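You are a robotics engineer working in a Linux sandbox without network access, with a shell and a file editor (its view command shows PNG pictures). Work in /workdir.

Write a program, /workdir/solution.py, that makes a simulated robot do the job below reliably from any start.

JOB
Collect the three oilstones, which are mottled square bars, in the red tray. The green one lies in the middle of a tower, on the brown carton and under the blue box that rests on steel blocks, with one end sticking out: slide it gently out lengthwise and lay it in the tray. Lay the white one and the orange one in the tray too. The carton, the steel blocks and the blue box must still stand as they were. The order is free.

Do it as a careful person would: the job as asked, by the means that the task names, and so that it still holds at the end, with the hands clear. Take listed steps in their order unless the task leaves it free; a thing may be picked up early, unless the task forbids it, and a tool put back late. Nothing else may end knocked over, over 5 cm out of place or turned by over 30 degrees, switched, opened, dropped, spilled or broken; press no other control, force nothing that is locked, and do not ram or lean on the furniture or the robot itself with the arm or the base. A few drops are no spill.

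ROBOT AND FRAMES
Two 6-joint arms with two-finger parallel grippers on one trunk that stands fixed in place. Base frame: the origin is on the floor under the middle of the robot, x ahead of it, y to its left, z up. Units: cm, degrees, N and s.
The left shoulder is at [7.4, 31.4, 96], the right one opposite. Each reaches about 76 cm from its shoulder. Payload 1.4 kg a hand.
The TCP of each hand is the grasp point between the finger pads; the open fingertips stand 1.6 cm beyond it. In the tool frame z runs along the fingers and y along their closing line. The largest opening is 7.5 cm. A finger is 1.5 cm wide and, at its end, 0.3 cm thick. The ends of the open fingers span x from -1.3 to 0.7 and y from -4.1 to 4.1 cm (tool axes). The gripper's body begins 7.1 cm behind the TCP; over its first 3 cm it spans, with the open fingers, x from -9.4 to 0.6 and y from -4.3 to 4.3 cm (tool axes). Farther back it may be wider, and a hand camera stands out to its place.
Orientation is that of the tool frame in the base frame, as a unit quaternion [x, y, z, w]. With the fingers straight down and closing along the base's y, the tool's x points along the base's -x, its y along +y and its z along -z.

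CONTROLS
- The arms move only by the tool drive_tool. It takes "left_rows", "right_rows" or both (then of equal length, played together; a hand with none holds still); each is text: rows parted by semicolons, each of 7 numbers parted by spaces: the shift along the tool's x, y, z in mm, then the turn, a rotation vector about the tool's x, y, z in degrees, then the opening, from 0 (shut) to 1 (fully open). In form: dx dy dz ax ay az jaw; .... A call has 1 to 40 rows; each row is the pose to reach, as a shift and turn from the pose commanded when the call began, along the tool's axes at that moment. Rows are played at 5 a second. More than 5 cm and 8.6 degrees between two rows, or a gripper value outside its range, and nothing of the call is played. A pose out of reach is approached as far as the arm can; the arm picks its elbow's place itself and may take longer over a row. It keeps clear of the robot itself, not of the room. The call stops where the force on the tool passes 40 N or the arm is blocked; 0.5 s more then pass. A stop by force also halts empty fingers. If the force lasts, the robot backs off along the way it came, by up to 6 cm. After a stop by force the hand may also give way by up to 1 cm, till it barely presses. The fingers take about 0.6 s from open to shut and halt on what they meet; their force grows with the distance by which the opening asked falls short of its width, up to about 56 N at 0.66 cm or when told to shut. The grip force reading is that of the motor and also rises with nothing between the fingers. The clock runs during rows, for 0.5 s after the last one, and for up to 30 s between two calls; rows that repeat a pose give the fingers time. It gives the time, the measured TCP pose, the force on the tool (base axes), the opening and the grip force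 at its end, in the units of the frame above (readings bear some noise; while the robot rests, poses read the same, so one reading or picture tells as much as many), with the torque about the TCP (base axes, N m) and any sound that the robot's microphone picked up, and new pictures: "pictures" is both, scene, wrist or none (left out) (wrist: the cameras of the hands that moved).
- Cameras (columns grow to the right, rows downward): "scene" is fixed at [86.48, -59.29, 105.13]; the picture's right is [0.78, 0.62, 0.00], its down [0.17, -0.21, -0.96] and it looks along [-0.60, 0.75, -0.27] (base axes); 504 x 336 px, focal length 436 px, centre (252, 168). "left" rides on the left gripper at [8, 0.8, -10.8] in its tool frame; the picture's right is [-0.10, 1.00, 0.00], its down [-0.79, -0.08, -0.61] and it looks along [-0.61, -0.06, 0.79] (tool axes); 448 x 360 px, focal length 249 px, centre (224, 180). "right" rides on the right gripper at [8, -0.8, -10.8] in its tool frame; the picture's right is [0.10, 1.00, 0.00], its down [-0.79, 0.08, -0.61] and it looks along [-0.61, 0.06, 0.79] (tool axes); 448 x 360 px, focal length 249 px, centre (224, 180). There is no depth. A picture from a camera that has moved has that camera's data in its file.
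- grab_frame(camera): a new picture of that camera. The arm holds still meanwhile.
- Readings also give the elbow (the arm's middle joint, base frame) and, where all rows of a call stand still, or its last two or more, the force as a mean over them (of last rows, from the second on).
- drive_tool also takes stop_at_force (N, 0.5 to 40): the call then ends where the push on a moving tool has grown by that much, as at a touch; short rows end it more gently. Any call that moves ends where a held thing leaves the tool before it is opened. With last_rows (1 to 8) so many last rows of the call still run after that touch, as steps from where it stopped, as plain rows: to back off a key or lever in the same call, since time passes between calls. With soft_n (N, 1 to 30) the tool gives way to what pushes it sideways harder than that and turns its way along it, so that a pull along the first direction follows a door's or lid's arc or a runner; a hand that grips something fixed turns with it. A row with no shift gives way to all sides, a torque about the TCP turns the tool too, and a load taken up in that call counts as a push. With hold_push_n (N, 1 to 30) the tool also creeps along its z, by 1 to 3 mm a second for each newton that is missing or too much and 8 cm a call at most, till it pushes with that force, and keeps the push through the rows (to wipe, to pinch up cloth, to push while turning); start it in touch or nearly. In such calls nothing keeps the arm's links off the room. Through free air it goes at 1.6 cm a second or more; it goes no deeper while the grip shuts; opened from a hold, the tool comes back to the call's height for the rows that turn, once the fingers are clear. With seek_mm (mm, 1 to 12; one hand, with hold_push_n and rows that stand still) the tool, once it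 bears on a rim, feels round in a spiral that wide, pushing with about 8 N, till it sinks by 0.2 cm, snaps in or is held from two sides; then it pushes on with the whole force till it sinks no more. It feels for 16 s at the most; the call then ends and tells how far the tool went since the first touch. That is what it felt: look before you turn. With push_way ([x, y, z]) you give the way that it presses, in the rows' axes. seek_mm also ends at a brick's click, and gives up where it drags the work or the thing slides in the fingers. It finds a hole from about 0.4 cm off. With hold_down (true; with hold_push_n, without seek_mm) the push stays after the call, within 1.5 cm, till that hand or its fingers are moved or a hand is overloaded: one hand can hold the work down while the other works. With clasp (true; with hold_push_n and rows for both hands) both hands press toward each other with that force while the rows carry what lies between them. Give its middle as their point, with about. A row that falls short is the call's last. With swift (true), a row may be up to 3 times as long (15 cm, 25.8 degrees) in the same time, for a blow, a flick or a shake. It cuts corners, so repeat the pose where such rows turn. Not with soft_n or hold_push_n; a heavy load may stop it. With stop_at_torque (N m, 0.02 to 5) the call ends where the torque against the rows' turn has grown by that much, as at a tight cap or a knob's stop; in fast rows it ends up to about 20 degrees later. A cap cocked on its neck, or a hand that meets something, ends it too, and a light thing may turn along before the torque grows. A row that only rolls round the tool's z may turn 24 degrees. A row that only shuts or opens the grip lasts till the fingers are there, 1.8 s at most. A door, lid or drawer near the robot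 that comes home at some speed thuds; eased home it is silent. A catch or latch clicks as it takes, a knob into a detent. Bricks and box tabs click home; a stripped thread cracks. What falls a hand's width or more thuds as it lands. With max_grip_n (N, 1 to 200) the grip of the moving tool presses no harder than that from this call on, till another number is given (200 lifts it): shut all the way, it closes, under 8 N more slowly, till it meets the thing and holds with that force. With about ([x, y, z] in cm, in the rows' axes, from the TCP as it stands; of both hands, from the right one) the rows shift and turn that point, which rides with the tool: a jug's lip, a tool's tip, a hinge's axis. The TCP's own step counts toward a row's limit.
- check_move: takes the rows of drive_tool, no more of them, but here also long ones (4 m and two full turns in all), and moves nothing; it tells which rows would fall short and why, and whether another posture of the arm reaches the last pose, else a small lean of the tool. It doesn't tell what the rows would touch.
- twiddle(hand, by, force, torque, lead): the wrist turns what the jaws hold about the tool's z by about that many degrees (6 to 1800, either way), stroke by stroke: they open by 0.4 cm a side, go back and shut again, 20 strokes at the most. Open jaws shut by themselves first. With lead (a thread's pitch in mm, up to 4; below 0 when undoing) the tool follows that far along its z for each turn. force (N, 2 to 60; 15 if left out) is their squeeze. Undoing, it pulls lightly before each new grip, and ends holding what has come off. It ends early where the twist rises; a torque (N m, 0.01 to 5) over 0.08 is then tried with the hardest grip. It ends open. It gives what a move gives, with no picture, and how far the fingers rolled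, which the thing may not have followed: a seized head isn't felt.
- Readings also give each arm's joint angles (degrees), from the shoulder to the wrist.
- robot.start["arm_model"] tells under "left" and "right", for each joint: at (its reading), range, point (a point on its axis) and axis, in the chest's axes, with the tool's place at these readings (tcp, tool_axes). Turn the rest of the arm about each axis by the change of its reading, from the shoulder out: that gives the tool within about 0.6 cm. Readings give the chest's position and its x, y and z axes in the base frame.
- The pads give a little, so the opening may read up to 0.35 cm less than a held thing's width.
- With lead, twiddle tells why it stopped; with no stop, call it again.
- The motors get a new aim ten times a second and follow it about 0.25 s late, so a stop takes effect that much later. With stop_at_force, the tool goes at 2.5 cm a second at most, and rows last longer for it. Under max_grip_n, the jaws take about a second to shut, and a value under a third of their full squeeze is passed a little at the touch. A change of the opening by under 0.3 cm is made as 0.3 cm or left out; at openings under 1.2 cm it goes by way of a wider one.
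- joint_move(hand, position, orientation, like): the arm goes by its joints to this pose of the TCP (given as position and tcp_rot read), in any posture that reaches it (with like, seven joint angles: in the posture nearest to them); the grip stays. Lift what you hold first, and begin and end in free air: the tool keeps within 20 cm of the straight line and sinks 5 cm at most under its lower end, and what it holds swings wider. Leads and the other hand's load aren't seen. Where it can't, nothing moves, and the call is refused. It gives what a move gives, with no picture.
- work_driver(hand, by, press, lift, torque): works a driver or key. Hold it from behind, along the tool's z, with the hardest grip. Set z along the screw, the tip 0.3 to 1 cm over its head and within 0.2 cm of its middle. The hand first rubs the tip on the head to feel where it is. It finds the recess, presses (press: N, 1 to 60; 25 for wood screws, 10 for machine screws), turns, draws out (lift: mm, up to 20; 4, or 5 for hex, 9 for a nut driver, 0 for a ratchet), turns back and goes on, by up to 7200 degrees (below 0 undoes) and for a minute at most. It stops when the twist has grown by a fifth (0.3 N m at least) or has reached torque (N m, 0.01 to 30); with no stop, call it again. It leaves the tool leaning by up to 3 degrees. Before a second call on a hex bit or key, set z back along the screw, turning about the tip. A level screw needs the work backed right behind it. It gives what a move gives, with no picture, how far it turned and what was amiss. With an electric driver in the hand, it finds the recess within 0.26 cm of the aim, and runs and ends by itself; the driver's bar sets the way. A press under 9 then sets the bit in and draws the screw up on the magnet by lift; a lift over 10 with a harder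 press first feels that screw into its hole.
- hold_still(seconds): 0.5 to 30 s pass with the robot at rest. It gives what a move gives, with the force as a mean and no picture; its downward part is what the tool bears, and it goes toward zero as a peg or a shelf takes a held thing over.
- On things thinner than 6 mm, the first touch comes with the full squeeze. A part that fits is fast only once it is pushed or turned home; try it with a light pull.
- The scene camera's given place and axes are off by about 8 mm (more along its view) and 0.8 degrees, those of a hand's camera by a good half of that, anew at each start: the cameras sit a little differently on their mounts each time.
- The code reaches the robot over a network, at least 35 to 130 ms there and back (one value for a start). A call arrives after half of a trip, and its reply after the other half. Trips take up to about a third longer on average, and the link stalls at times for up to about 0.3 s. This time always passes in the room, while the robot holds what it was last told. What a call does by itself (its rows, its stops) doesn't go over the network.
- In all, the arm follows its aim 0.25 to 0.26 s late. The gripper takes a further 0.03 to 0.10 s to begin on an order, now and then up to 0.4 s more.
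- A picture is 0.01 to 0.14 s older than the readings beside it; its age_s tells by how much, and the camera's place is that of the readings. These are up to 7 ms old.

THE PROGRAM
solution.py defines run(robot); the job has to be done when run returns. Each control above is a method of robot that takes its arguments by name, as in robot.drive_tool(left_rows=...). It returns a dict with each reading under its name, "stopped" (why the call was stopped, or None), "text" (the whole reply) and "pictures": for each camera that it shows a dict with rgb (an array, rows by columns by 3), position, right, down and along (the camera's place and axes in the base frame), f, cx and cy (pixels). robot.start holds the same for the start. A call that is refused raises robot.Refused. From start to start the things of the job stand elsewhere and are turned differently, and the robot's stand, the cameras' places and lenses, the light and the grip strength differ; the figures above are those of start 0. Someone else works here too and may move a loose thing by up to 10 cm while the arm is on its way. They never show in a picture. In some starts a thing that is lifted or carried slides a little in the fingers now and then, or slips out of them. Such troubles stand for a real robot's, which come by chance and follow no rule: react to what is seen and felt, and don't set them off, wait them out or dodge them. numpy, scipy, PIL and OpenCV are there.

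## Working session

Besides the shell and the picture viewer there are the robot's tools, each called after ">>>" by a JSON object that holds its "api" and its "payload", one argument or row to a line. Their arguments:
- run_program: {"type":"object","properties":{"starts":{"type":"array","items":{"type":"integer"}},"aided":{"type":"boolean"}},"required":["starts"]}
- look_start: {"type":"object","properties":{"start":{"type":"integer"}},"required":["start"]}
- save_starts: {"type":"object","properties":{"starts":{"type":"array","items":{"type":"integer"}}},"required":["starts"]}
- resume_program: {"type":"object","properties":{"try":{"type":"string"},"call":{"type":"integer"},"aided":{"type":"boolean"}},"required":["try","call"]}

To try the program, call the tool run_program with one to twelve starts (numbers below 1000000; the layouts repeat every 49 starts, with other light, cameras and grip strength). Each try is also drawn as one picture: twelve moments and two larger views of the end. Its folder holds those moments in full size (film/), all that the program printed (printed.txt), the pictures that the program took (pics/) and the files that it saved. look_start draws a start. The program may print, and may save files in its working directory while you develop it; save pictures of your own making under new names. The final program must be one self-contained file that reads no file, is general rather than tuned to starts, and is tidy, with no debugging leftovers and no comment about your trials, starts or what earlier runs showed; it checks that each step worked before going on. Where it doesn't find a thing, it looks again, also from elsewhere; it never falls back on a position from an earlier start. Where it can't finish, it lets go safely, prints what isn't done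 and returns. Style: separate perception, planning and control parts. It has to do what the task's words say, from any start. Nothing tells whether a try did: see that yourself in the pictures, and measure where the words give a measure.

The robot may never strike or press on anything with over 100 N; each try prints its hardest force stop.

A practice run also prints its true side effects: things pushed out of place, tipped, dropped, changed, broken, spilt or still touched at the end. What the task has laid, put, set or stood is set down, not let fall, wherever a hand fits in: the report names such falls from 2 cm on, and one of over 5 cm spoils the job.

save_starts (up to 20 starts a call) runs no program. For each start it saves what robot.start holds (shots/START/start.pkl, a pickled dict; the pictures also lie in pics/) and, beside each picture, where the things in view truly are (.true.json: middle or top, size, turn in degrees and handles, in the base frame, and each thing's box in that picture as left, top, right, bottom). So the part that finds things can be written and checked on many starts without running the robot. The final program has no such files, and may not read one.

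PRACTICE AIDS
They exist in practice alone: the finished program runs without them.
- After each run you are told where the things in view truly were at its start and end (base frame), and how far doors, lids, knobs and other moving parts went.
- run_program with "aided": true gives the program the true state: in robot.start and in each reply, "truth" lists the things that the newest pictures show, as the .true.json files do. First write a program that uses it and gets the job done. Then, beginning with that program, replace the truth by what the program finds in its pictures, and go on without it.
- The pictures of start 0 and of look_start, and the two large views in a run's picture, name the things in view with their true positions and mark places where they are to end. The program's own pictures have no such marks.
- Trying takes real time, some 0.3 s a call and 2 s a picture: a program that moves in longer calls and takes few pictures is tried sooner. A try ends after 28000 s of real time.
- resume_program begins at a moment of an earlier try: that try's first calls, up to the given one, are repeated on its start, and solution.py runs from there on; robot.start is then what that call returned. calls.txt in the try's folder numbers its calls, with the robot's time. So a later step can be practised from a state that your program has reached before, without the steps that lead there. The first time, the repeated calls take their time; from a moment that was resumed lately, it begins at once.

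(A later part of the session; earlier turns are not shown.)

```bash
cd /workdir; cat src/a_geometry.py; wc -l src/*.py
```

```text
"""Collects three oilstones in a tray; the green one is slid out of its tower.

Perception fits box models to the edges in the pictures and calibrates the arms
on the way. Planning picks grasps, places and paths that are in reach and clear.
Control moves the hands and checks each step. Lengths are in cm and angles in
degrees; a pose is a 4 x 4 matrix, in the base frame unless said otherwise.
"""
import itertools
from collections import namedtuple
from contextlib import contextmanager

import cv2
import numpy as np
from scipy.spatial.transform import Rotation

# ==============================================================================
# Geometry
# ==============================================================================

X, Y, UP = np.eye(3)
SIDES = ("left", "right")
CORNERS = np.array(list(itertools.product((-1.0, 1.0), repeat=3)))


def unit(vector):
    return vector / (np.linalg.norm(vector, axis=-1, keepdims=True) + 1e-12)


def grid(*axes):
    """Every combination of the given values, one in each row."""
    return np.stack(np.meshgrid(*axes, indexing="ij"), -1).reshape(-1, len(axes)).astype(float)


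def make_pose(shift=(0, 0, 0), turn=(0, 0, 0)):
    """The pose (or poses) with a shift and a rotation vector."""
    shift, turn = np.broadcast_arrays(np.asarray(shift, float), np.radians(turn))
    angle = np.linalg.norm(turn, axis=-1)[..., None, None]
    cross = np.cross(np.eye(3), unit(turn)[..., None, :])
    pose = np.zeros(shift.shape[:-1] + (4, 4))
    pose[..., :3, :3] = np.eye(3) + np.sin(angle) * cross + (1 - np.cos(angle)) * cross @ cross
    pose[..., :3, 3] = shift
    pose[..., 3, 3] = 1
    return pose


def spin(axis, angle):
    return make_pose(turn=np.multiply.outer(angle, axis))


def axes_pose(position, *axes):
    pose = make_pose(position)
    pose[:3, :3] = Rotation.from_matrix(np.column_stack(axes)).as_matrix()
    return pose


def origin(pose):
    return pose[..., :3, 3]


def heading(pose):
    return np.degrees(np.arctan2(pose[..., 1, 0], pose[..., 0, 0]))


def invert(pose):
    return np.linalg.inv(pose)


def carry(pose, points):
    """Points given in a frame (or in many), seen from outside."""
    return points @ np.swapaxes(pose[..., :3, :3], -1, -2) + origin(pose)[..., None, :]


def nudge(pose, shift=(0, 0, 0), turn=(0, 0, 0)):
    """The pose shifted, and turned about its own origin, in the outer axes."""
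    moved = make_pose(shift, turn) @ pose
    moved[..., :3, 3] = origin(pose) + shift
    return moved


def gap(start, end):
    """The shift and turn that nudge one pose into another, as six numbers."""
    turn = Rotation.from_matrix(end[..., :3, :3] @ np.swapaxes(start[..., :3, :3], -1, -2))
    return np.concatenate([origin(end) - origin(start), turn.as_rotvec(degrees=True)], -1)


def span(change):
    """How far and by what angle such six numbers move a pose."""
    return np.linalg.norm(change[..., :3], axis=-1), np.linalg.norm(change[..., 3:], axis=-1)


def box_distance(local, half):
    """Signed distance from a box of points that are given in its frame."""
    over = np.abs(local) - half
    return np.linalg.norm(np.maximum(over, 0), axis=-1) + np.minimum(over.max(-1), 0)


def box_hides(eye, points, half):
    """Whether a box lies between the eye and the points, all in its frame."""
    rays = points - eye
    rays = np.where(np.abs(rays) < 1e-9, 1e-9, rays)
    first, second = (-half - eye) / rays, (half - eye) / rays
    enter, leave = np.minimum(first, second).max(-1), np.maximum(first, second).min(-1)
    return (enter < leave) & (enter < 1) & (leave > 0)


class Arm:
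    """Kinematics of one arm in closed form, for one pose or many."""

    SHOULDER, UPPER, FORE, LINK, HAND, TCP_OFFSET = 2.0, 26.4, 25.22, 7.4, 16.63, 4.4
    FORE_BEND = 13.76

    def __init__(self, side, start):
        model = start["arm_model"][side]
        self.limits = np.array(model["range"], float)[[0, 1, 3, 4, 5, 6]]
        self.base = np.array(start["chest position"]) + np.array(model["point"][0]) * [1, 1, 0]
        self.sense = model["axis"][0][2]

    def chain(self, joints):
        """The tool's pose, the elbow's place and the pose of the wrist link."""
        first, shoulder, elbow, pitch, swing, roll = np.moveaxis(joints, -1, 0)
        upper = (make_pose(self.base) @ spin(UP, self.sense * first)
                 @ make_pose(self.SHOULDER * X) @ spin(Y, shoulder - 90))
        fore = upper @ make_pose(self.UPPER * X) @ spin(Y, elbow - self.FORE_BEND)
        link = fore @ make_pose(self.FORE * X) @ spin(Y, pitch + self.FORE_BEND)
        tool = (link @ make_pose(self.LINK * X) @ spin(UP, self.sense * (90 - swing))
                @ spin(X, self.sense * roll) @ make_pose([self.HAND, 0, -self.TCP_OFFSET], 90 * Y))
        return tool, origin(fore), link

    def forward(self, joints):
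        return self.chain(joints)[0]

    def inverse(self, tool):
        """The joint angles for a pose, and the reach that is left over."""
        across, along = tool[..., :3, 0], tool[..., :3, 2]
        wrist = origin(tool) - self.HAND * along - self.TCP_OFFSET * across - self.base
        bearing = np.arctan2(wrist[..., 1], wrist[..., 0])
        cos, sin = np.cos(bearing), np.sin(bearing)
        pitch = np.arctan2(-along[..., 2], along[..., 0] * cos + along[..., 1] * sin)
        swing = np.arcsin(np.clip(along[..., 1] * cos - along[..., 0] * sin, -1, 1))
        out = np.hypot(wrist[..., 0], wrist[..., 1]) - self.SHOULDER - self.LINK * np.cos(pitch)
        rise = wrist[..., 2] + self.LINK * np.sin(pitch)
        span = np.clip(np.hypot(out, rise), 2, self.UPPER + self.FORE - 1e-6)
        excess = self.UPPER ** 2 - self.FORE ** 2
        upper = np.arctan2(rise, out) + np.arccos((span ** 2 + excess) / (2 * self.UPPER * span))
        fore = np.arctan2(rise, out) - np.arccos((span ** 2 - excess) / (2 * self.FORE * span))
        level = np.stack([-np.sin(pitch) * cos, -np.sin(pitch) * sin, -np.cos(pitch)], -1)
        roll = np.arctan2((across * np.cross(along, level)).sum(-1), (across * level).sum(-1))
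        joints = np.degrees(np.stack([self.sense * bearing, -upper, upper - fore, pitch + fore,
                                      -self.sense * swing, self.sense * roll], -1))
        joints += [0, 90, self.FORE_BEND, -self.FORE_BEND, 90, 0]
        return joints, self.UPPER + self.FORE - np.hypot(out, rise)

    def slack(self, tool, errors):
        """How far a pose lies inside the reach and the joint ranges (cm; 4 degrees count as 1)."""
        joints, reach = self.inverse(tool)
        low, high = self.limits.T + errors
        return np.minimum(reach, np.minimum(joints - low, high - joints).min(-1) / 4)


  159 src/a_geometry.py
  620 src/b_perception.py
  368 src/c_planning.py
   81 src/d_control.py
  235 src/e_job.py
 1463 total
```

```bash
cd /workdir; cat src/b_perception.py
```

```text
# ==============================================================================
# Perception
# ==============================================================================

BENCH_Z = 71.0
WORKSPACE = np.array([[27.0, -52.0], [88.0, 56.0]])
SEARCH_RADIUS = 13.0
TRAY_WALL, TRAY_FLOOR = 0.8, 0.5
SIZES = {"stone": (12, 2.5, 2.5), "tray": (20, 16, 2.4), "carton": (16, 14, 10),
         "box": (16, 11, 6), "steel": (6, 5, 4)}
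STONE_LENGTH, STONE_WIDTH = SIZES["stone"][:2]
STONES = ("white", "orange", "green")
FULL_OPENING = 7.5

# How the tower is built: name, kind, place above the carton's foot, and turn. Its x axis
# runs along the green stone, from the free end inward. Each part is then fitted by itself.
TOWER = (("carton", "carton", (0, 0, 5), 5), ("box", "box", (2, 4.5, 17), 0),
         ("near steel", "steel", (2, 4.5, 12), 0), ("far steel", "steel", (2, -4.5, 12), 0),
         ("green", "stone", (-4.1, -0.5, 11.25), 0))
TOWER_HEADING, TOWER_HEIGHT = 90.0, 20.0

# Outline of a finger as its camera sees it, in tool axes; y counts from the pad outward.
FINGER_OUTLINE = np.array([[-4.43, 0.11, -2.7], [-0.77, -0.06, 1.55], [0.51, -0.02, 1.74],
                           [0.63, 0.18, 1.46], [0.63, 0.65, -1.13], [0.65, 2.13, -4.72]])
MOUNTS = {side: axes_pose([8, 0.8 * sign, -10.8], [-0.0975 * sign, 0.9952, 0],
                          [-0.787, -0.077 * sign, -0.612], [-0.6092, -0.0597 * sign, 0.7908])
          for side, sign in zip(SIDES, (1, -1))}

# Spreads (three shifts and three turns, or six joints) of what is not known exactly.
JOINT_SPREAD = (0.7, 1.0, 1.4, 2.2, 2.2, 2.2)
MOUNT_SPREAD = (0.5, 0.35, 0.6, 0.6, 0.6, 0.6)
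WOBBLE_SPREAD = np.array([0.15, 0.15, 0.15, 0.35, 0.35, 0.35])
SCENE_SPREAD = (0.8, 0.8, 0.8, 0.7, 0.7, 0.7)
MOVED_SPREAD = np.array([6.0, 6.0, 0.0, 0.0, 0.0, 25.0])
TUMBLED_SPREAD = np.array([6.0, 6.0, 1.0, 8.0, 8.0, 40.0])
LAID_SPREAD = (0.4, 0.4, 0.12, 0.3, 0.3, 3.0)
GRIPPED_SPREAD = (0.3, 0.03, 0.3, 0.3, 1.5, 0.3)
SLIPPED_SPREAD = np.array([0.8, 0.05, 0.8, 1.0, 12.0, 1.0])


def soft_step(value):
    return 0.5 + 0.5 * np.tanh(value)


def blur(image, width):
    return cv2.GaussianBlur(image, (0, 0), width)


def sample(image, pixels, outside=0.0):
    flat = pixels.reshape(-1, pixels.shape[-2], 2).astype(np.float32)
    values = [cv2.remap(image, flat[k:k + 30000], None, cv2.INTER_LINEAR, borderValue=outside)
              for k in range(0, len(flat), 30000)]
    return np.concatenate(values).reshape(pixels.shape[:-1] + image.shape[2:])


class Picture:
    """One picture with its lens, and maps of how much each pixel looks like each kind of thing."""

    def __init__(self, camera, data):
        self.camera = camera
        self.focal = data["f"]
        self.centre = np.array([data["cx"], data["cy"]]) - 0.5
        self.colour = np.log(blur(data["rgb"].astype(np.float32), 0.7) + 8)
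        self.light = np.log(data["rgb"].mean(2, dtype=np.float32) + 80)
        self.red = self.colour[..., 0] - self.colour[..., 1]
        self.yellow = self.colour[..., 1] - self.colour[..., 2]
        self.maps = {
            "tray": soft_step((self.red - 0.7 * np.maximum(self.yellow, 0) - 0.16) / 0.12),
            "box": soft_step((-self.red - self.yellow - 0.25) / 0.15),
            "carton": soft_step((np.minimum(self.red, self.yellow - 0.06) - 0.16) / 0.08)}
        self.deep_red = soft_step((self.red - np.maximum(self.yellow, 0) - 0.35) / 0.1)
        self.clear = np.zeros_like(self.light)
        self.clear[2:-2, 2:-2] = 1

    def project(self, local):
        """Pixels of points that are given in the camera's frame."""
        depth = local[..., 2:]
        return np.where(depth > 1, local[..., :2] / np.maximum(depth, 1) * self.focal + self.centre, -99)

    def cover(self, mask, local, margin):
        """Strikes the convex shape of some points out of a mask."""
        local = np.c_[local[:, :2], np.maximum(local[:, 2], 1.01)]
        hull = cv2.convexHull(np.round(self.project(local)).astype(np.int32))
        cv2.fillConvexPoly(mask, hull, 0)
        cv2.polylines(mask, [hull], True, 0, 2 * margin + 1)

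    def bench_depth(self, camera):
        """For each pixel, how far away a stone on the bench would be."""
        rows, columns = np.indices(self.light.shape)
        rays = np.dstack([(np.dstack([columns, rows]) - self.centre) / self.focal, np.ones_like(rows)])
        return (origin(camera)[2] - BENCH_Z - 1.5) / np.maximum(-rays @ camera[2, :3], 0.01)

    def mottle(self, depth, pale):
        """How much each pixel looks like a stone at this depth: blotchy and, if so asked, pale."""
        scales = 3 * 1.5 ** np.arange(6)
        wanted = np.clip(self.focal / np.maximum(depth, 1), scales[0], scales[-1])
        paleness = 2.2 * (self.light - 5.4) - 4.5 * (self.yellow - self.red) - 3.5 * self.maps["tray"]
        level = np.zeros_like(self.light)
        for scale in scales:
            share = np.maximum(0, 1 - np.abs(np.log(wanted / scale)) / np.log(1.5))
            if np.any(share):
                down, right = np.gradient(blur(self.light, 0.25 * scale) * scale)
                a, b, c = (blur(part, 0.4 * scale) for part in (right * right, right * down, down * down))
                weakest = np.maximum((a + c) / 2 - np.hypot((a - c) / 2, b), 1e-6)
                level += share * (1.2 * np.log(weakest / 0.065 ** 2) + pale * blur(paleness, 0.35 * scale))
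        return soft_step(level)


class Thing:
    """A box in the room. Its pose is in the tool's frame while a hand holds it."""

    def __init__(self, name, kind):
        self.name, self.kind = name, kind
        self.half = np.array(SIZES[kind]) / 2
        self.anchor = np.eye(4)
        self.holder = None
        self.known = False

    def edge_points(self, eye, focal):
        """Points on the edges that face the eye: places, directions, edge numbers, on the outline."""
        step = np.clip(box_distance(eye, self.half) * 5 / focal, 0.2, 1.5)
        facing = np.where(np.abs(eye) > self.half, np.sign(eye), 0)
        rows = []
        for number, (axis, a, b) in enumerate(itertools.product(range(3), (-1, 1), (-1, 1))):
            i, j = (axis + 1) % 3, (axis + 2) % 3
            faces = int(facing[i] == a) + int(facing[j] == b)
            if faces == 1 or (faces == 2 and self.kind not in ("tray", "steel")):
                reach = self.half[axis] - 0.3
                row = np.zeros((max(2, int(2 * reach / step)), 8))
                row[:, axis] = np.linspace(-reach, reach, len(row))
                row[:, [i, j, 3 + axis, 6, 7]] = a * self.half[i], b * self.half[j], 1, number, faces
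                rows.append(row)
        rows = np.vstack(rows) if rows else np.zeros((0, 8))
        return rows[:, :3], rows[:, 3:6], rows[:, 6].astype(int), rows[:, 7] == 1

    def probes(self):
        """Points that must look like the thing, and points round it that must not."""
        def ring(margin, heights, count):
            x, y = self.half[:2] + margin
            long = grid(np.linspace(-x, x, count), (-y, y), heights)
            short = grid((-x, x), np.linspace(-y, y, max(3, round(count * y / x)))[1:-1], heights)
            return np.vstack([long, short])

        top = self.half[2]
        if self.kind == "stone":
            return ring(-0.6, (0.5 - top, top - 0.5), 8), ring(0.9, (-top, top + 0.3), 7)
        return ring(-0.5, (0.6 - top, top - 0.4), 7), ring(1.3, (-top, top + 0.5), 7)


class Fit:
    """What aligning some things with one picture gave: a new belief and how well it is borne out."""

    def __init__(self, prior, cov, weight, pull, match, seen):
        self.cov = posterior(cov, weight)
        change = self.cov @ pull
        self.state = prior + change
        self.surprise = change @ (pull - weight @ change)
        self.match, self.seen = match, seen
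        self.contrast, self.moved = 0.0, False

    def merit(self):
        return ((self.match - 0.35 + self.contrast) * np.sqrt(self.seen)
                - self.surprise / 200 - 0.12 * self.moved)


class World:
    """A Kalman filter over the places of the things and the errors of arms and cameras."""

    def __init__(self, start):
        self.arms = {side: Arm(side, start) for side in SIDES}
        self.scene_pose = camera_pose(start["pictures"]["scene"])
        self.told_mounts = {side: invert(read_pose(start, side)) @ camera_pose(start["pictures"][side])
                            for side in SIDES}
        self.footholds = []
        self.random = np.random.default_rng(0)
        self.things = {name: Thing(name, kind) for name, kind, *_ in
                       TOWER + (("tray", "tray"), ("white", "stone"), ("orange", "stone"))}
        self.tower = [name for name, *_ in TOWER]
        spreads = {"scene": SCENE_SPREAD, **{name: np.zeros(6) for name in self.things}}
        for side in SIDES:
            spreads.update({(side, "joints"): JOINT_SPREAD, (side, "mount"): MOUNT_SPREAD,
                            (side, "wobble"): WOBBLE_SPREAD})
        self.slots = {key: slice(6 * k, 6 * k + 6) for k, key in enumerate(spreads)}
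        self.state = np.zeros(6 * len(spreads))
        self.cov = np.diag(np.concatenate(list(spreads.values())) ** 2)
        self.joints, self.opening = {}, {}
        self.mount_known = dict.fromkeys(SIDES, False)
        self.read(start)
        self._build_tower()
        for name, thing in self.things.items():
            if name not in self.tower:
                thing.anchor = make_pose([*WORKSPACE.mean(0), BENCH_Z + thing.half[2]])
            for other in self.things:
                self.cov[self.slots[name].start + 2, self.slots[other].start + 2] += 0.3 ** 2

    def _build_tower(self):
        foot = make_pose([*WORKSPACE.mean(0), BENCH_Z], TOWER_HEADING * UP)
        common = np.zeros((len(self.state), 3))
        for name, _, place, turn in TOWER:
            anchor = self.things[name].anchor = foot @ make_pose(place, turn * UP)
            slot = self.slots[name]
            common[slot.start:slot.start + 2, :2] = 100 * np.eye(2)
            common[slot, 2] = 4 * np.r_[np.cross(np.radians(UP), origin(anchor) - origin(foot)), UP]
            self.cov[slot, slot] = np.diag(np.array([0.15, 0.15, 0.03, 0, 0, 0.5]) ** 2)
        self.cov += common @ common.T

    # ---- what is believed

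    def _locate(self, side, pose):
        """Takes in a hand's reading; its small posture-bound error fades as it moves."""
        joints = self.arms[side].inverse(pose)[0]
        slot, keep = self.slots[side, "wobble"], np.exp(-np.abs(joints - self.joints.get(side, joints)).max() / 40)
        self.state[slot] *= keep
        self.cov[slot] *= keep
        self.cov[:, slot] *= keep
        self.cov[slot, slot] += np.diag(WOBBLE_SPREAD ** 2) * (1 - keep ** 2)
        self.joints[side] = joints

    def read(self, reply):
        for side in SIDES:
            self._locate(side, read_pose(reply, side))
            self.opening[side] = reply[side + "_grip_width"]

    def picture(self, camera, data):
        if camera in SIDES:
            self._locate(camera, camera_pose(data) @ invert(self.told_mounts[camera]))
        return Picture(camera, data)

    def _part(self, key, state):
        return (self.state if state is None else state)[..., self.slots[key]]

    def tool(self, side, state=None):
        """Where a hand truly is."""
        pose = self.arms[side].forward(self.joints[side] + self._part((side, "joints"), state))
        return nudge(pose, *np.split(self._part((side, "wobble"), state), 2, -1))

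    def joint_errors(self, side):
        return self._part((side, "joints"), None)

    def readings_for(self, side, poses):
        """The joint readings at which a hand is truly at these poses."""
        shift, turn = np.split(self._part((side, "wobble"), None), 2)
        return self.arms[side].inverse(nudge(poses, -shift, -turn))[0] - self.joint_errors(side)

    def camera(self, name, state=None):
        if name == "scene":
            return nudge(self.scene_pose, *np.split(self._part(name, state), 2, -1))
        mount = nudge(MOUNTS[name], *np.split(self._part((name, "mount"), state), 2, -1))
        return self.tool(name, state) @ mount

    def pose(self, name, state=None):
        thing, (shift, turn) = self.things[name], np.split(self._part(name, state), 2, -1)
        if thing.holder:
            return self.tool(thing.holder, state) @ make_pose(shift, turn) @ thing.anchor
        return nudge(nudge(thing.anchor, turn=turn * UP), shift, turn * (1 - UP))

    def put(self, name, pose, spread, holder=None):
        """Starts afresh with a thing, at a pose in the room or fixed to a hand."""
        thing, slot = self.things[name], self.slots[name]
        thing.anchor = invert(self.tool(holder)) @ pose if holder else pose
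        thing.holder, thing.known = holder, True
        self.state[slot] = self.cov[slot] = self.cov[:, slot] = 0
        self.cov[slot, slot] = np.diag(np.square(spread))
        if name in self.tower:
            self.tower.remove(name)

    def place_of(self, name):
        return origin(self.pose(name))

    def held(self):
        return next((name for name, thing in self.things.items() if thing.holder), None)

    def grip(self, name, side, pose):
        """Notes that a hand has closed on a stone, which then lies square between the pads."""
        local = invert(self.tool(side)) @ pose
        across = np.sign(local[1, 1]) * Y
        along = unit(local[:3, 0] * (1 - Y))
        local = axes_pose(origin(local) * (1 - Y), along, across, np.cross(along, across))
        self.put(name, self.tool(side) @ local, GRIPPED_SPREAD, side)

    def release(self, name):
        """Notes that a stone has left the hand and come to lie flat on what is below it."""
        pose = self.pose(name)
        floor = self.bench_height()
        for below, rise in (("tray", TRAY_FLOOR), ("carton", SIZES["carton"][2])):
            if (np.abs(origin(invert(self.pose(below)) @ pose)) < self.things[below].half)[:2].all():
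                floor += rise
        self.put(name, make_pose([*origin(pose)[:2], floor + STONE_WIDTH / 2], heading(pose) * UP), LAID_SPREAD)

    def forget(self, name):
        self.put(name, make_pose([*WORKSPACE.mean(0), self.bench_height() + STONE_WIDTH / 2]), LAID_SPREAD)
        self.things[name].known = False

    def in_tower(self, name):
        """Whether some of a stone is still over the carton."""
        ends = carry(invert(self.pose("carton")) @ self.pose(name), np.outer((-1, 1), X) * STONE_LENGTH / 2)
        return bool((box_distance(ends - (6, 0, 6.25)[2] * UP, np.array([8, 7, 2])) < 0.5).any())

    @contextmanager
    def without(self, name):
        """For a while, leaves a thing out of account."""
        thing = self.things[name]
        known, thing.known = thing.known, False
        yield
        thing.known = known

    def load(self, side):
        """The pose of what a hand holds, in its tool frame, or None."""
        for name, thing in self.things.items():
< truncated lines 310-361 >
...invert(self._frame(picture, other.name, state))
                keep &= ~box_hides(origin(back), carry(back, local), other.half - 0.05)
        return tuple(part[keep] for part in (points, ways, edges, outline, points)), keep.mean()

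    def _measure(self, picture, name, frame, model, width):
        """Looks across each model edge for an edge in the picture: slopes, offsets, confidence."""
        points, ways, _, outline, outward = model
        local, rotation = carry(frame, points), frame[:3, :3]
        pixels = picture.project(local)
        normals = unit(picture.project(local + 1e-3 * ways @ rotation.T) - pixels)[:, ::-1] * [1, -1]
        away = picture.project(local + 1e-3 * outward @ rotation.T) - pixels
        normals *= np.where((normals * away).sum(1) < 0, -1, 1)[:, None]
        across = np.arange(-3 * width - 3, 3 * width + 3.1, 0.5)
        line = pixels[:, None] + across[:, None] * normals[:, None]
        colour = sample(picture.colour, line, outside=(4.5, 4.5, 4.5))
        change = colour[:, 5:-3] - colour[:, 3:-5]
        kind = self.things[name].kind if name in self.things else name
        strength = np.linalg.norm(change, axis=2)
        if kind == "stone":
            around = 0.5 * (colour[:, 8:] - colour[:, 6:-2] + colour[:, 2:-6] - colour[:, :-8])
            strength = np.minimum(strength, 1.5 * np.linalg.norm(change - around, axis=2))
            strength *= 1 - sample(picture.deep_red, line[:, :-8])
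        strength = strength ** 2 / (strength ** 2 + (0.1 if kind == "stone" else 0.15) ** 2)
        if kind in picture.maps:
            alike = sample(picture.maps[kind], line)
            fall = np.clip(1.5 * (alike[:, :-8] - alike[:, 8:]), 0, 1)
            within = np.minimum(alike[:, :-8], alike[:, 8:]) * (width < 2)
            strength *= np.where(outline[:, None], fall, within)
        elif kind in ("fingers", "steel"):
            strength *= change.sum(2) > 0
        if kind != "fingers":
            strength *= sample(picture.clear, line[:, 4:-4]) > 0.99
        across, sharp = across[4:-4], np.linalg.norm(change, axis=2)
        nearness = np.exp(-0.5 * (across / width) ** 2)
        votes = strength * sharp / (sharp.max(1, keepdims=True) + 1e-6) * strength * nearness
        offsets = (votes * across).sum(1) / (votes.sum(1) + 1e-9)
        confidence = (strength * nearness).max(1)
        gradient = np.c_[normals, -(normals * local[:, :2]).sum(1) / local[:, 2]]
        gradient *= picture.focal / np.maximum(local[:, 2:], 1)
        slopes = np.c_[gradient, np.cross(local - origin(frame), gradient)]
        return slopes, offsets, confidence

    def _align(self, picture, names, state, prior, cov, widths):
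        """Pulls the models of some things onto the picture's edges, from coarse to fine."""
        frame_slopes = {name: self._frame_slopes(picture, name, state) for name in names}
        for step, width in enumerate(widths):
            if step % 3 == 0:
                models = {name: self._model_points(picture, name, state) for name in names}
            weight, pull = np.zeros_like(cov), np.zeros_like(state)
            hits = total = 0.0
            for name, (model, _) in models.items():
                if not len(model[0]):
                    continue
                frame = self._frame(picture, name, state)
                slopes, offsets, confidence = self._measure(picture, name, frame, model, width)
                trust = confidence ** 2 / (1 + (offsets / width) ** 2) / width ** 2
                table = np.c_[slopes, offsets]
                by_edge = (model[2] == np.unique(model[2])[:, None]) * 1.0
                sums = by_edge @ (table * trust[:, None])
                bias = 0.3 + 0.03 * picture.focal / np.linalg.norm(origin(frame))
                normal = (table.T @ (table * trust[:, None])
                          - sums.T @ (sums / (by_edge @ trust + bias ** -2)[:, None]))
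                weight += frame_slopes[name].T @ normal[:6, :6] @ frame_slopes[name]
                pull += frame_slopes[name].T @ normal[:6, 6]
                share = model[3] / np.sqrt(by_edge.sum(1) @ by_edge)
                hits, total = hits + share @ confidence, total + share.sum()
            pull += weight @ (state - prior)
            state = prior + posterior(cov, weight) @ pull
        seen = max(share for _, share in models.values())
        return Fit(prior, cov, weight, pull, hits / max(total, 1e-9), seen)

    def _contrast(self, picture, name, frames, likeness, clear):
        """For each trial frame: how much more the thing's inside looks like it than its surround."""
        thing = self.things[name]
        inside, around = thing.probes()
        pixels = picture.project(carry(frames, np.vstack([inside, around])))
        weights, values = sample(clear, pixels), sample(likeness, pixels)
        count = len(inside)
        weights[:, count:] *= ~box_hides(origin(invert(frames))[:, None], around, thing.half + 0.4)
        means = [((weights * values)[:, part].sum(1) + 0.4 * doubt) / (weights[:, part].sum(1) + doubt)
                 for part, doubt in ((slice(count), 0.15 * count), (slice(count, None), 2.0))]
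        return np.where(weights[:, :count].mean(1) > 0.3, means[0] - means[1], 0)

    def _scorer(self, picture, names):
        """A function that tells, for trial states, how well some things stand out where they would be."""
        first, clear = self.things[names[0]], picture.clear.copy()
        if first.kind == "stone":
            for other in self.things.values():
                if other.known and other is not first and other.kind != "tray" and not first.holder:
                    corners = carry(self._frame(picture, other.name, None), CORNERS * other.half)
                    if corners[:, 2].max() > 1:
                        picture.cover(clear, corners, 1)
            depth = 12.0 if first.holder else picture.bench_depth(self.camera(picture.camera))
            maps = {first.name: picture.mottle(depth, first.name != "green")}
        else:
            maps = {name: picture.maps[name] for name in names if name in picture.maps}
        return lambda states: np.mean([self._contrast(picture, name, self._frame(picture, name, states),
                                                      likeness, clear) for name, likeness in maps.items()], 0)

    def _moves(self, thing, tumbled):
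        """How a thing may have moved: coarse trials, the size of their steps, and the spread."""
        if thing.holder:
            shifts = np.arange(-2, 2.1, 0.5)
            return (grid(shifts, (0,), shifts, (0,), np.arange(-48, 49, 6), (0,)),
                    np.array([0.25, 0, 0.25, 0, 3, 0]), SLIPPED_SPREAD)
        step = 1.3 if thing.kind == "stone" else 2.0
        low, high = WORKSPACE - self.place_of(thing.name)[:2]
        if thing.known:
            low, high = np.maximum(low, -SEARCH_RADIUS), np.minimum(high, SEARCH_RADIUS)
        turns = np.arange(-30, 31, 15) if thing.known and not tumbled else np.arange(-90, 90, 15)
        spread = TUMBLED_SPREAD if tumbled and thing.kind == "stone" else MOVED_SPREAD
        if thing.name in self.tower:
            turns, spread = (0,), np.zeros(6)
        moves = grid(np.arange(low[0], high[0], step), np.arange(low[1], high[1], step), (0,), (0,), (0,), turns)
        return moves, np.array([step / 2, step / 2, 0, 0, 0, 7 * (len(turns) > 1)]), spread

    def _guesses(self, names, score, tumbled):
        """Where some things may be if they have moved: states to start from, and their covariance."""
        thing = self.things[names[0]]
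        moves, steps, spread = self._moves(thing, tumbled)
        into_state = sum(np.eye(len(self.state))[self.slots[name]] for name in names)
        rough, guesses = score(self.state + moves @ into_state), []
        while rough.max() > 0.1 and len(guesses) < (4 if thing.kind == "stone" else 2):
            best = moves[rough.argmax()]
            apart = np.abs(moves - best)
            apart[:, 5] = np.minimum(apart[:, 5], 180 - apart[:, 5])
            rough[(apart <= 4.1 * steps).all(1)] = 0
            for scale in (1, 0.6, 0.35):
                near = best + self.random.normal(size=(120, 6)) * steps * scale
                best = near[np.argsort(score(self.state + near @ into_state))[-8:]].mean(0)
            guesses.append(self.state + best @ into_state)
        return guesses, self.cov + np.diag(spread ** 2 @ into_state)

    def _overlaps(self, name, state):
        """Whether a stone would lie inside another thing."""
        axis = carry(self.pose(name, state), np.outer(np.linspace(-5, 5, 9), X))
        return any(box_distance(carry(invert(self.pose(other.name, state)), axis), other.half).min() < 0.2
                   for other in self.things.values()
                   if other.known and other.name != name and other.kind != "tray")

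    def _find(self, picture, names, sought, tumbled):
        """The best fit for some things that move as one, or None; sought ones may have moved."""
        thing, score = self.things[names[0]], self._scorer(picture, names)
        distance = np.linalg.norm(origin(self._frame(picture, thing.name, None)))
        coarse = np.clip((0.35 if thing.kind == "stone" else 0.5) * picture.focal / distance, 1.5, 5)
        widths = [*np.geomspace(coarse, 1, 7), 1, 1]
        fits = []
        if thing.known:
            states = self.random.multivariate_normal(self.state, self.cov, 400, method="eigh")
            for state in (self.state, states[np.argsort(score(states))[-10:]].mean(0)):
                fits.append(self._align(picture, names, state, self.state, self.cov, widths))
        if sought and not (thing.known and thing.name in self.tower):
            guesses, cov = self._guesses(names, score, tumbled)
            for state in [self.state] * thing.known + guesses:
                fits.append(self._align(picture, names, state, self.state if thing.known else state, cov, widths))
                fits[-1].moved = True
        for fit in fits:
            fit.contrast = score(fit.state[None])[0]
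        fits = [fit for fit in fits if convincing(fit, thing)
                and not (fit.moved and thing.kind == "stone" and self._overlaps(thing.name, fit.state))]
        return max(fits, key=Fit.merit, default=None)

    def _fit_fingers(self, picture):
        """Calibrates where a hand camera sits, from the outline of the open fingers."""
        slot = self.slots[picture.camera, "mount"]
        known = self.mount_known[picture.camera]
        fits = []
        for shift in [np.zeros(3)] if known else 0.5 * np.vstack([np.zeros(3), CORNERS]):
            state = self.state.copy()
            state[slot][:3] += shift
            widths = (1.5, 1, 1) if known else (8, 6, 4, 3, 2, 1.5, 1, 1)
            fits.append(self._align(picture, ["fingers"], state, self.state, self.cov, widths))
        best = max(fits, key=lambda fit: fit.match)
        if best.match > 0.6:
            self.state, self.cov = best.state, best.cov
            self.mount_known[picture.camera] = True

    def _cover_hands(self, picture):
        """Marks what the grippers hide."""
        for side in SIDES:
            frame = invert(self.camera(picture.camera)) @ self.tool(side)
            margin = 3 if self.mount_known[side] or side != picture.camera else 12
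            for shape in gripper_shapes(self.opening[side]):
                local = carry(frame, shape)
                if side == picture.camera or local[:, 2].min() > 1:
                    picture.cover(picture.clear, local, margin)

    def in_view(self, picture, name):
        """The share of a known thing's edges that a picture should show."""
        return self._model_points(picture, name, self.state)[1]

    def observe(self, picture, sought=(), tumbled=False):
        """Updates the belief from a picture; gives the names of the things that it confirms.

        Known things are looked for round their places, unknown sought ones everywhere."""
        if picture.camera != "scene" and self.opening[picture.camera] > 4:
            self._fit_fingers(picture)
        self._cover_hands(picture)
        found = []
        for names in (self.tower, ["tray"], *([name] for name in STONES if name not in self.tower)):
            thing = self.things[names[0]]
            wanted = any(name in sought for name in names)
            if thing.holder not in (None, picture.camera):
                continue
            if not wanted and not (thing.known and max(self.in_view(picture, n) for n in names) > 0.2):
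                continue
            fit = self._find(picture, names, wanted, tumbled)
            if fit is None:
                continue
            self.state, self.cov = fit.state, fit.cov
            for name in names:
                if not self.things[name].known and name in ("carton", "tray", "white", "orange"):
                    self.footholds += [p[:2] for p in carry(self.pose(name), CORNERS * self.things[name].half * 0.5)]
                self.things[name].known = True
            found += names
        return found


def convincing(fit, thing):
    """Whether a fit may be believed; a new place takes more proof than the known one."""
    if not fit.moved:
        return fit.seen > 0.2 and fit.match > (0.45 if thing.kind != "carton" else 0.3) and fit.surprise < 40
    if thing.kind == "stone":
        return fit.seen > (0.25 if thing.holder else 0.4) and fit.match > 0.5 and fit.contrast > 0.35
    return fit.seen > 0.3 and fit.match > (0.45 if thing.kind != "carton" else 0.3) and fit.contrast > 0.2


def posterior(cov, weight):
    result = np.linalg.solve(np.eye(len(cov)) + cov @ weight, cov)
    return (result + result.T) / 2


def read_pose(reply, side):
    turn = Rotation.from_quat(reply[side + "_tcp_rot"]).as_rotvec(degrees=True)
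    return make_pose(reply[side + "_position"], turn)


def camera_pose(data):
    return axes_pose(data["position"], data["right"], data["down"], data["along"])


def finger_points(opening):
    """Points on both fingers' outlines: places, directions, edge numbers, outward directions."""
    parts = []
    for sign in (1, -1):
        corners = (FINGER_OUTLINE + opening / 2 * Y) * [1, sign, 1]
        middle = np.array([0.3, sign * (opening / 2 + 0.2), -1.5])
        for a, b, count in zip(corners, corners[1:], (14, 4, 1, 10, 14)):
            points = a + (b - a) * (np.arange(count)[:, None] + 0.5) / count
            parts.append((points, np.tile(b - a, (count, 1)), np.full(count, len(parts)), points - middle))
    return [np.concatenate(part) for part in zip(*parts)]


def gripper_shapes(opening):
    """Convex shapes, in tool axes, that together cover a gripper."""
    finger = np.vstack([FINGER_OUTLINE, [[0.65, 2.2, -6.2], [0.65, 0, -6.2], [-9, 0, -6], [-9, 2.2, -6]]])
    body = grid((-9.4, 0.8), (-2.2 - max(opening / 2, 2), 2.2 + max(opening / 2, 2)), (-5.7, -9.5))
    return [(finger + opening / 2 * Y) * [1, sign, 1] for sign in (1, -1)] + [body]
```

```bash
cd /workdir; sed -n 305,365p src/b_perception.py
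```

```text
        thing.known = known

    def load(self, side):
        """The pose of what a hand holds, in its tool frame, or None."""
        for name, thing in self.things.items():
            if thing.holder == side:
                return invert(self.tool(side)) @ self.pose(name)
        return None

    def bench_height(self):
        return origin(self.pose("tray"))[2] - self.things["tray"].half[2]

    def in_tray(self, name):
        """Whether a stone is believed to lie flat on the tray's floor."""
        thing, tray = self.things[name], self.things["tray"]
        corners = carry(invert(self.pose("tray")) @ self.pose(name), CORNERS * thing.half)
        inside = (np.abs(corners[:, :2]) < tray.half[:2] - TRAY_WALL + 0.5).all()
        low = corners[:, 2].max() < TRAY_FLOOR - tray.half[2] + STONE_WIDTH + 1.0
        return thing.known and not thing.holder and inside and low

    def bench_points(self):
        points = grid(np.arange(WORKSPACE[0, 0], WORKSPACE[1, 0]), np.arange(WORKSPACE[0, 1], WORKSPACE[1, 1]), (self.bench_height(),))
        return points[self.on_bench(points)]

    def on_bench(self, points):
        hull = cv2.convexHull(np.float32(self.footholds + [p + [12, 0] for p in self.footholds]))
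        flat = points.reshape(-1, 3)
        return np.array([cv2.pointPolygonTest(hull, (float(p[0]), float(p[1])), False) >= 0 for p in flat]).reshape(points.shape[:-1])

    # ---- fitting models to a picture

    def _frame(self, picture, name, state):
        """The pose of a thing, or of the camera's own fingers, in the camera's frame."""
        pose = self.tool(picture.camera, state) if name == "fingers" else self.pose(name, state)
        return invert(self.camera(picture.camera, state)) @ pose

    def _frame_slopes(self, picture, name, state):
        """How that frame shifts and turns with each number of the state."""
        moved = self._frame(picture, name, state + 1e-3 * np.eye(len(state)))
        slopes = gap(self._frame(picture, name, state), moved).T / 1e-3
        return np.vstack([slopes[:3], np.radians(slopes[3:])])

    def _model_points(self, picture, name, state):
        """The edge points of a thing that the camera can see, and the share that they make up."""
        frame = self._frame(picture, name, state)
        if name == "fingers":
            points, ways, edges, outward = finger_points(self.opening[picture.camera])
            return (points, ways, edges, np.ones(len(points), bool), outward), 1.0
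        points, ways, edges, outline = self.things[name].edge_points(origin(invert(frame)), picture.focal)
        if not len(points):
            return (points, ways, edges, outline, points), 0.0
        local = carry(frame, points)
        keep = sample(picture.clear, picture.project(local)) > 0.99
        for other in self.things.values():
            beside = other.known or (other.name in self.tower and name in self.tower)
            if beside and other.name != name and other.kind != "tray":
                back = invert(self._frame(picture, other.name, state))
                keep &= ~box_hides(origin(back), carry(back, local), other.half - 0.05)
        return tuple(part[keep] for part in (points, ways, edges, outline, points)), keep.mean()

    def _measure(self, picture, name, frame, model, width):
```

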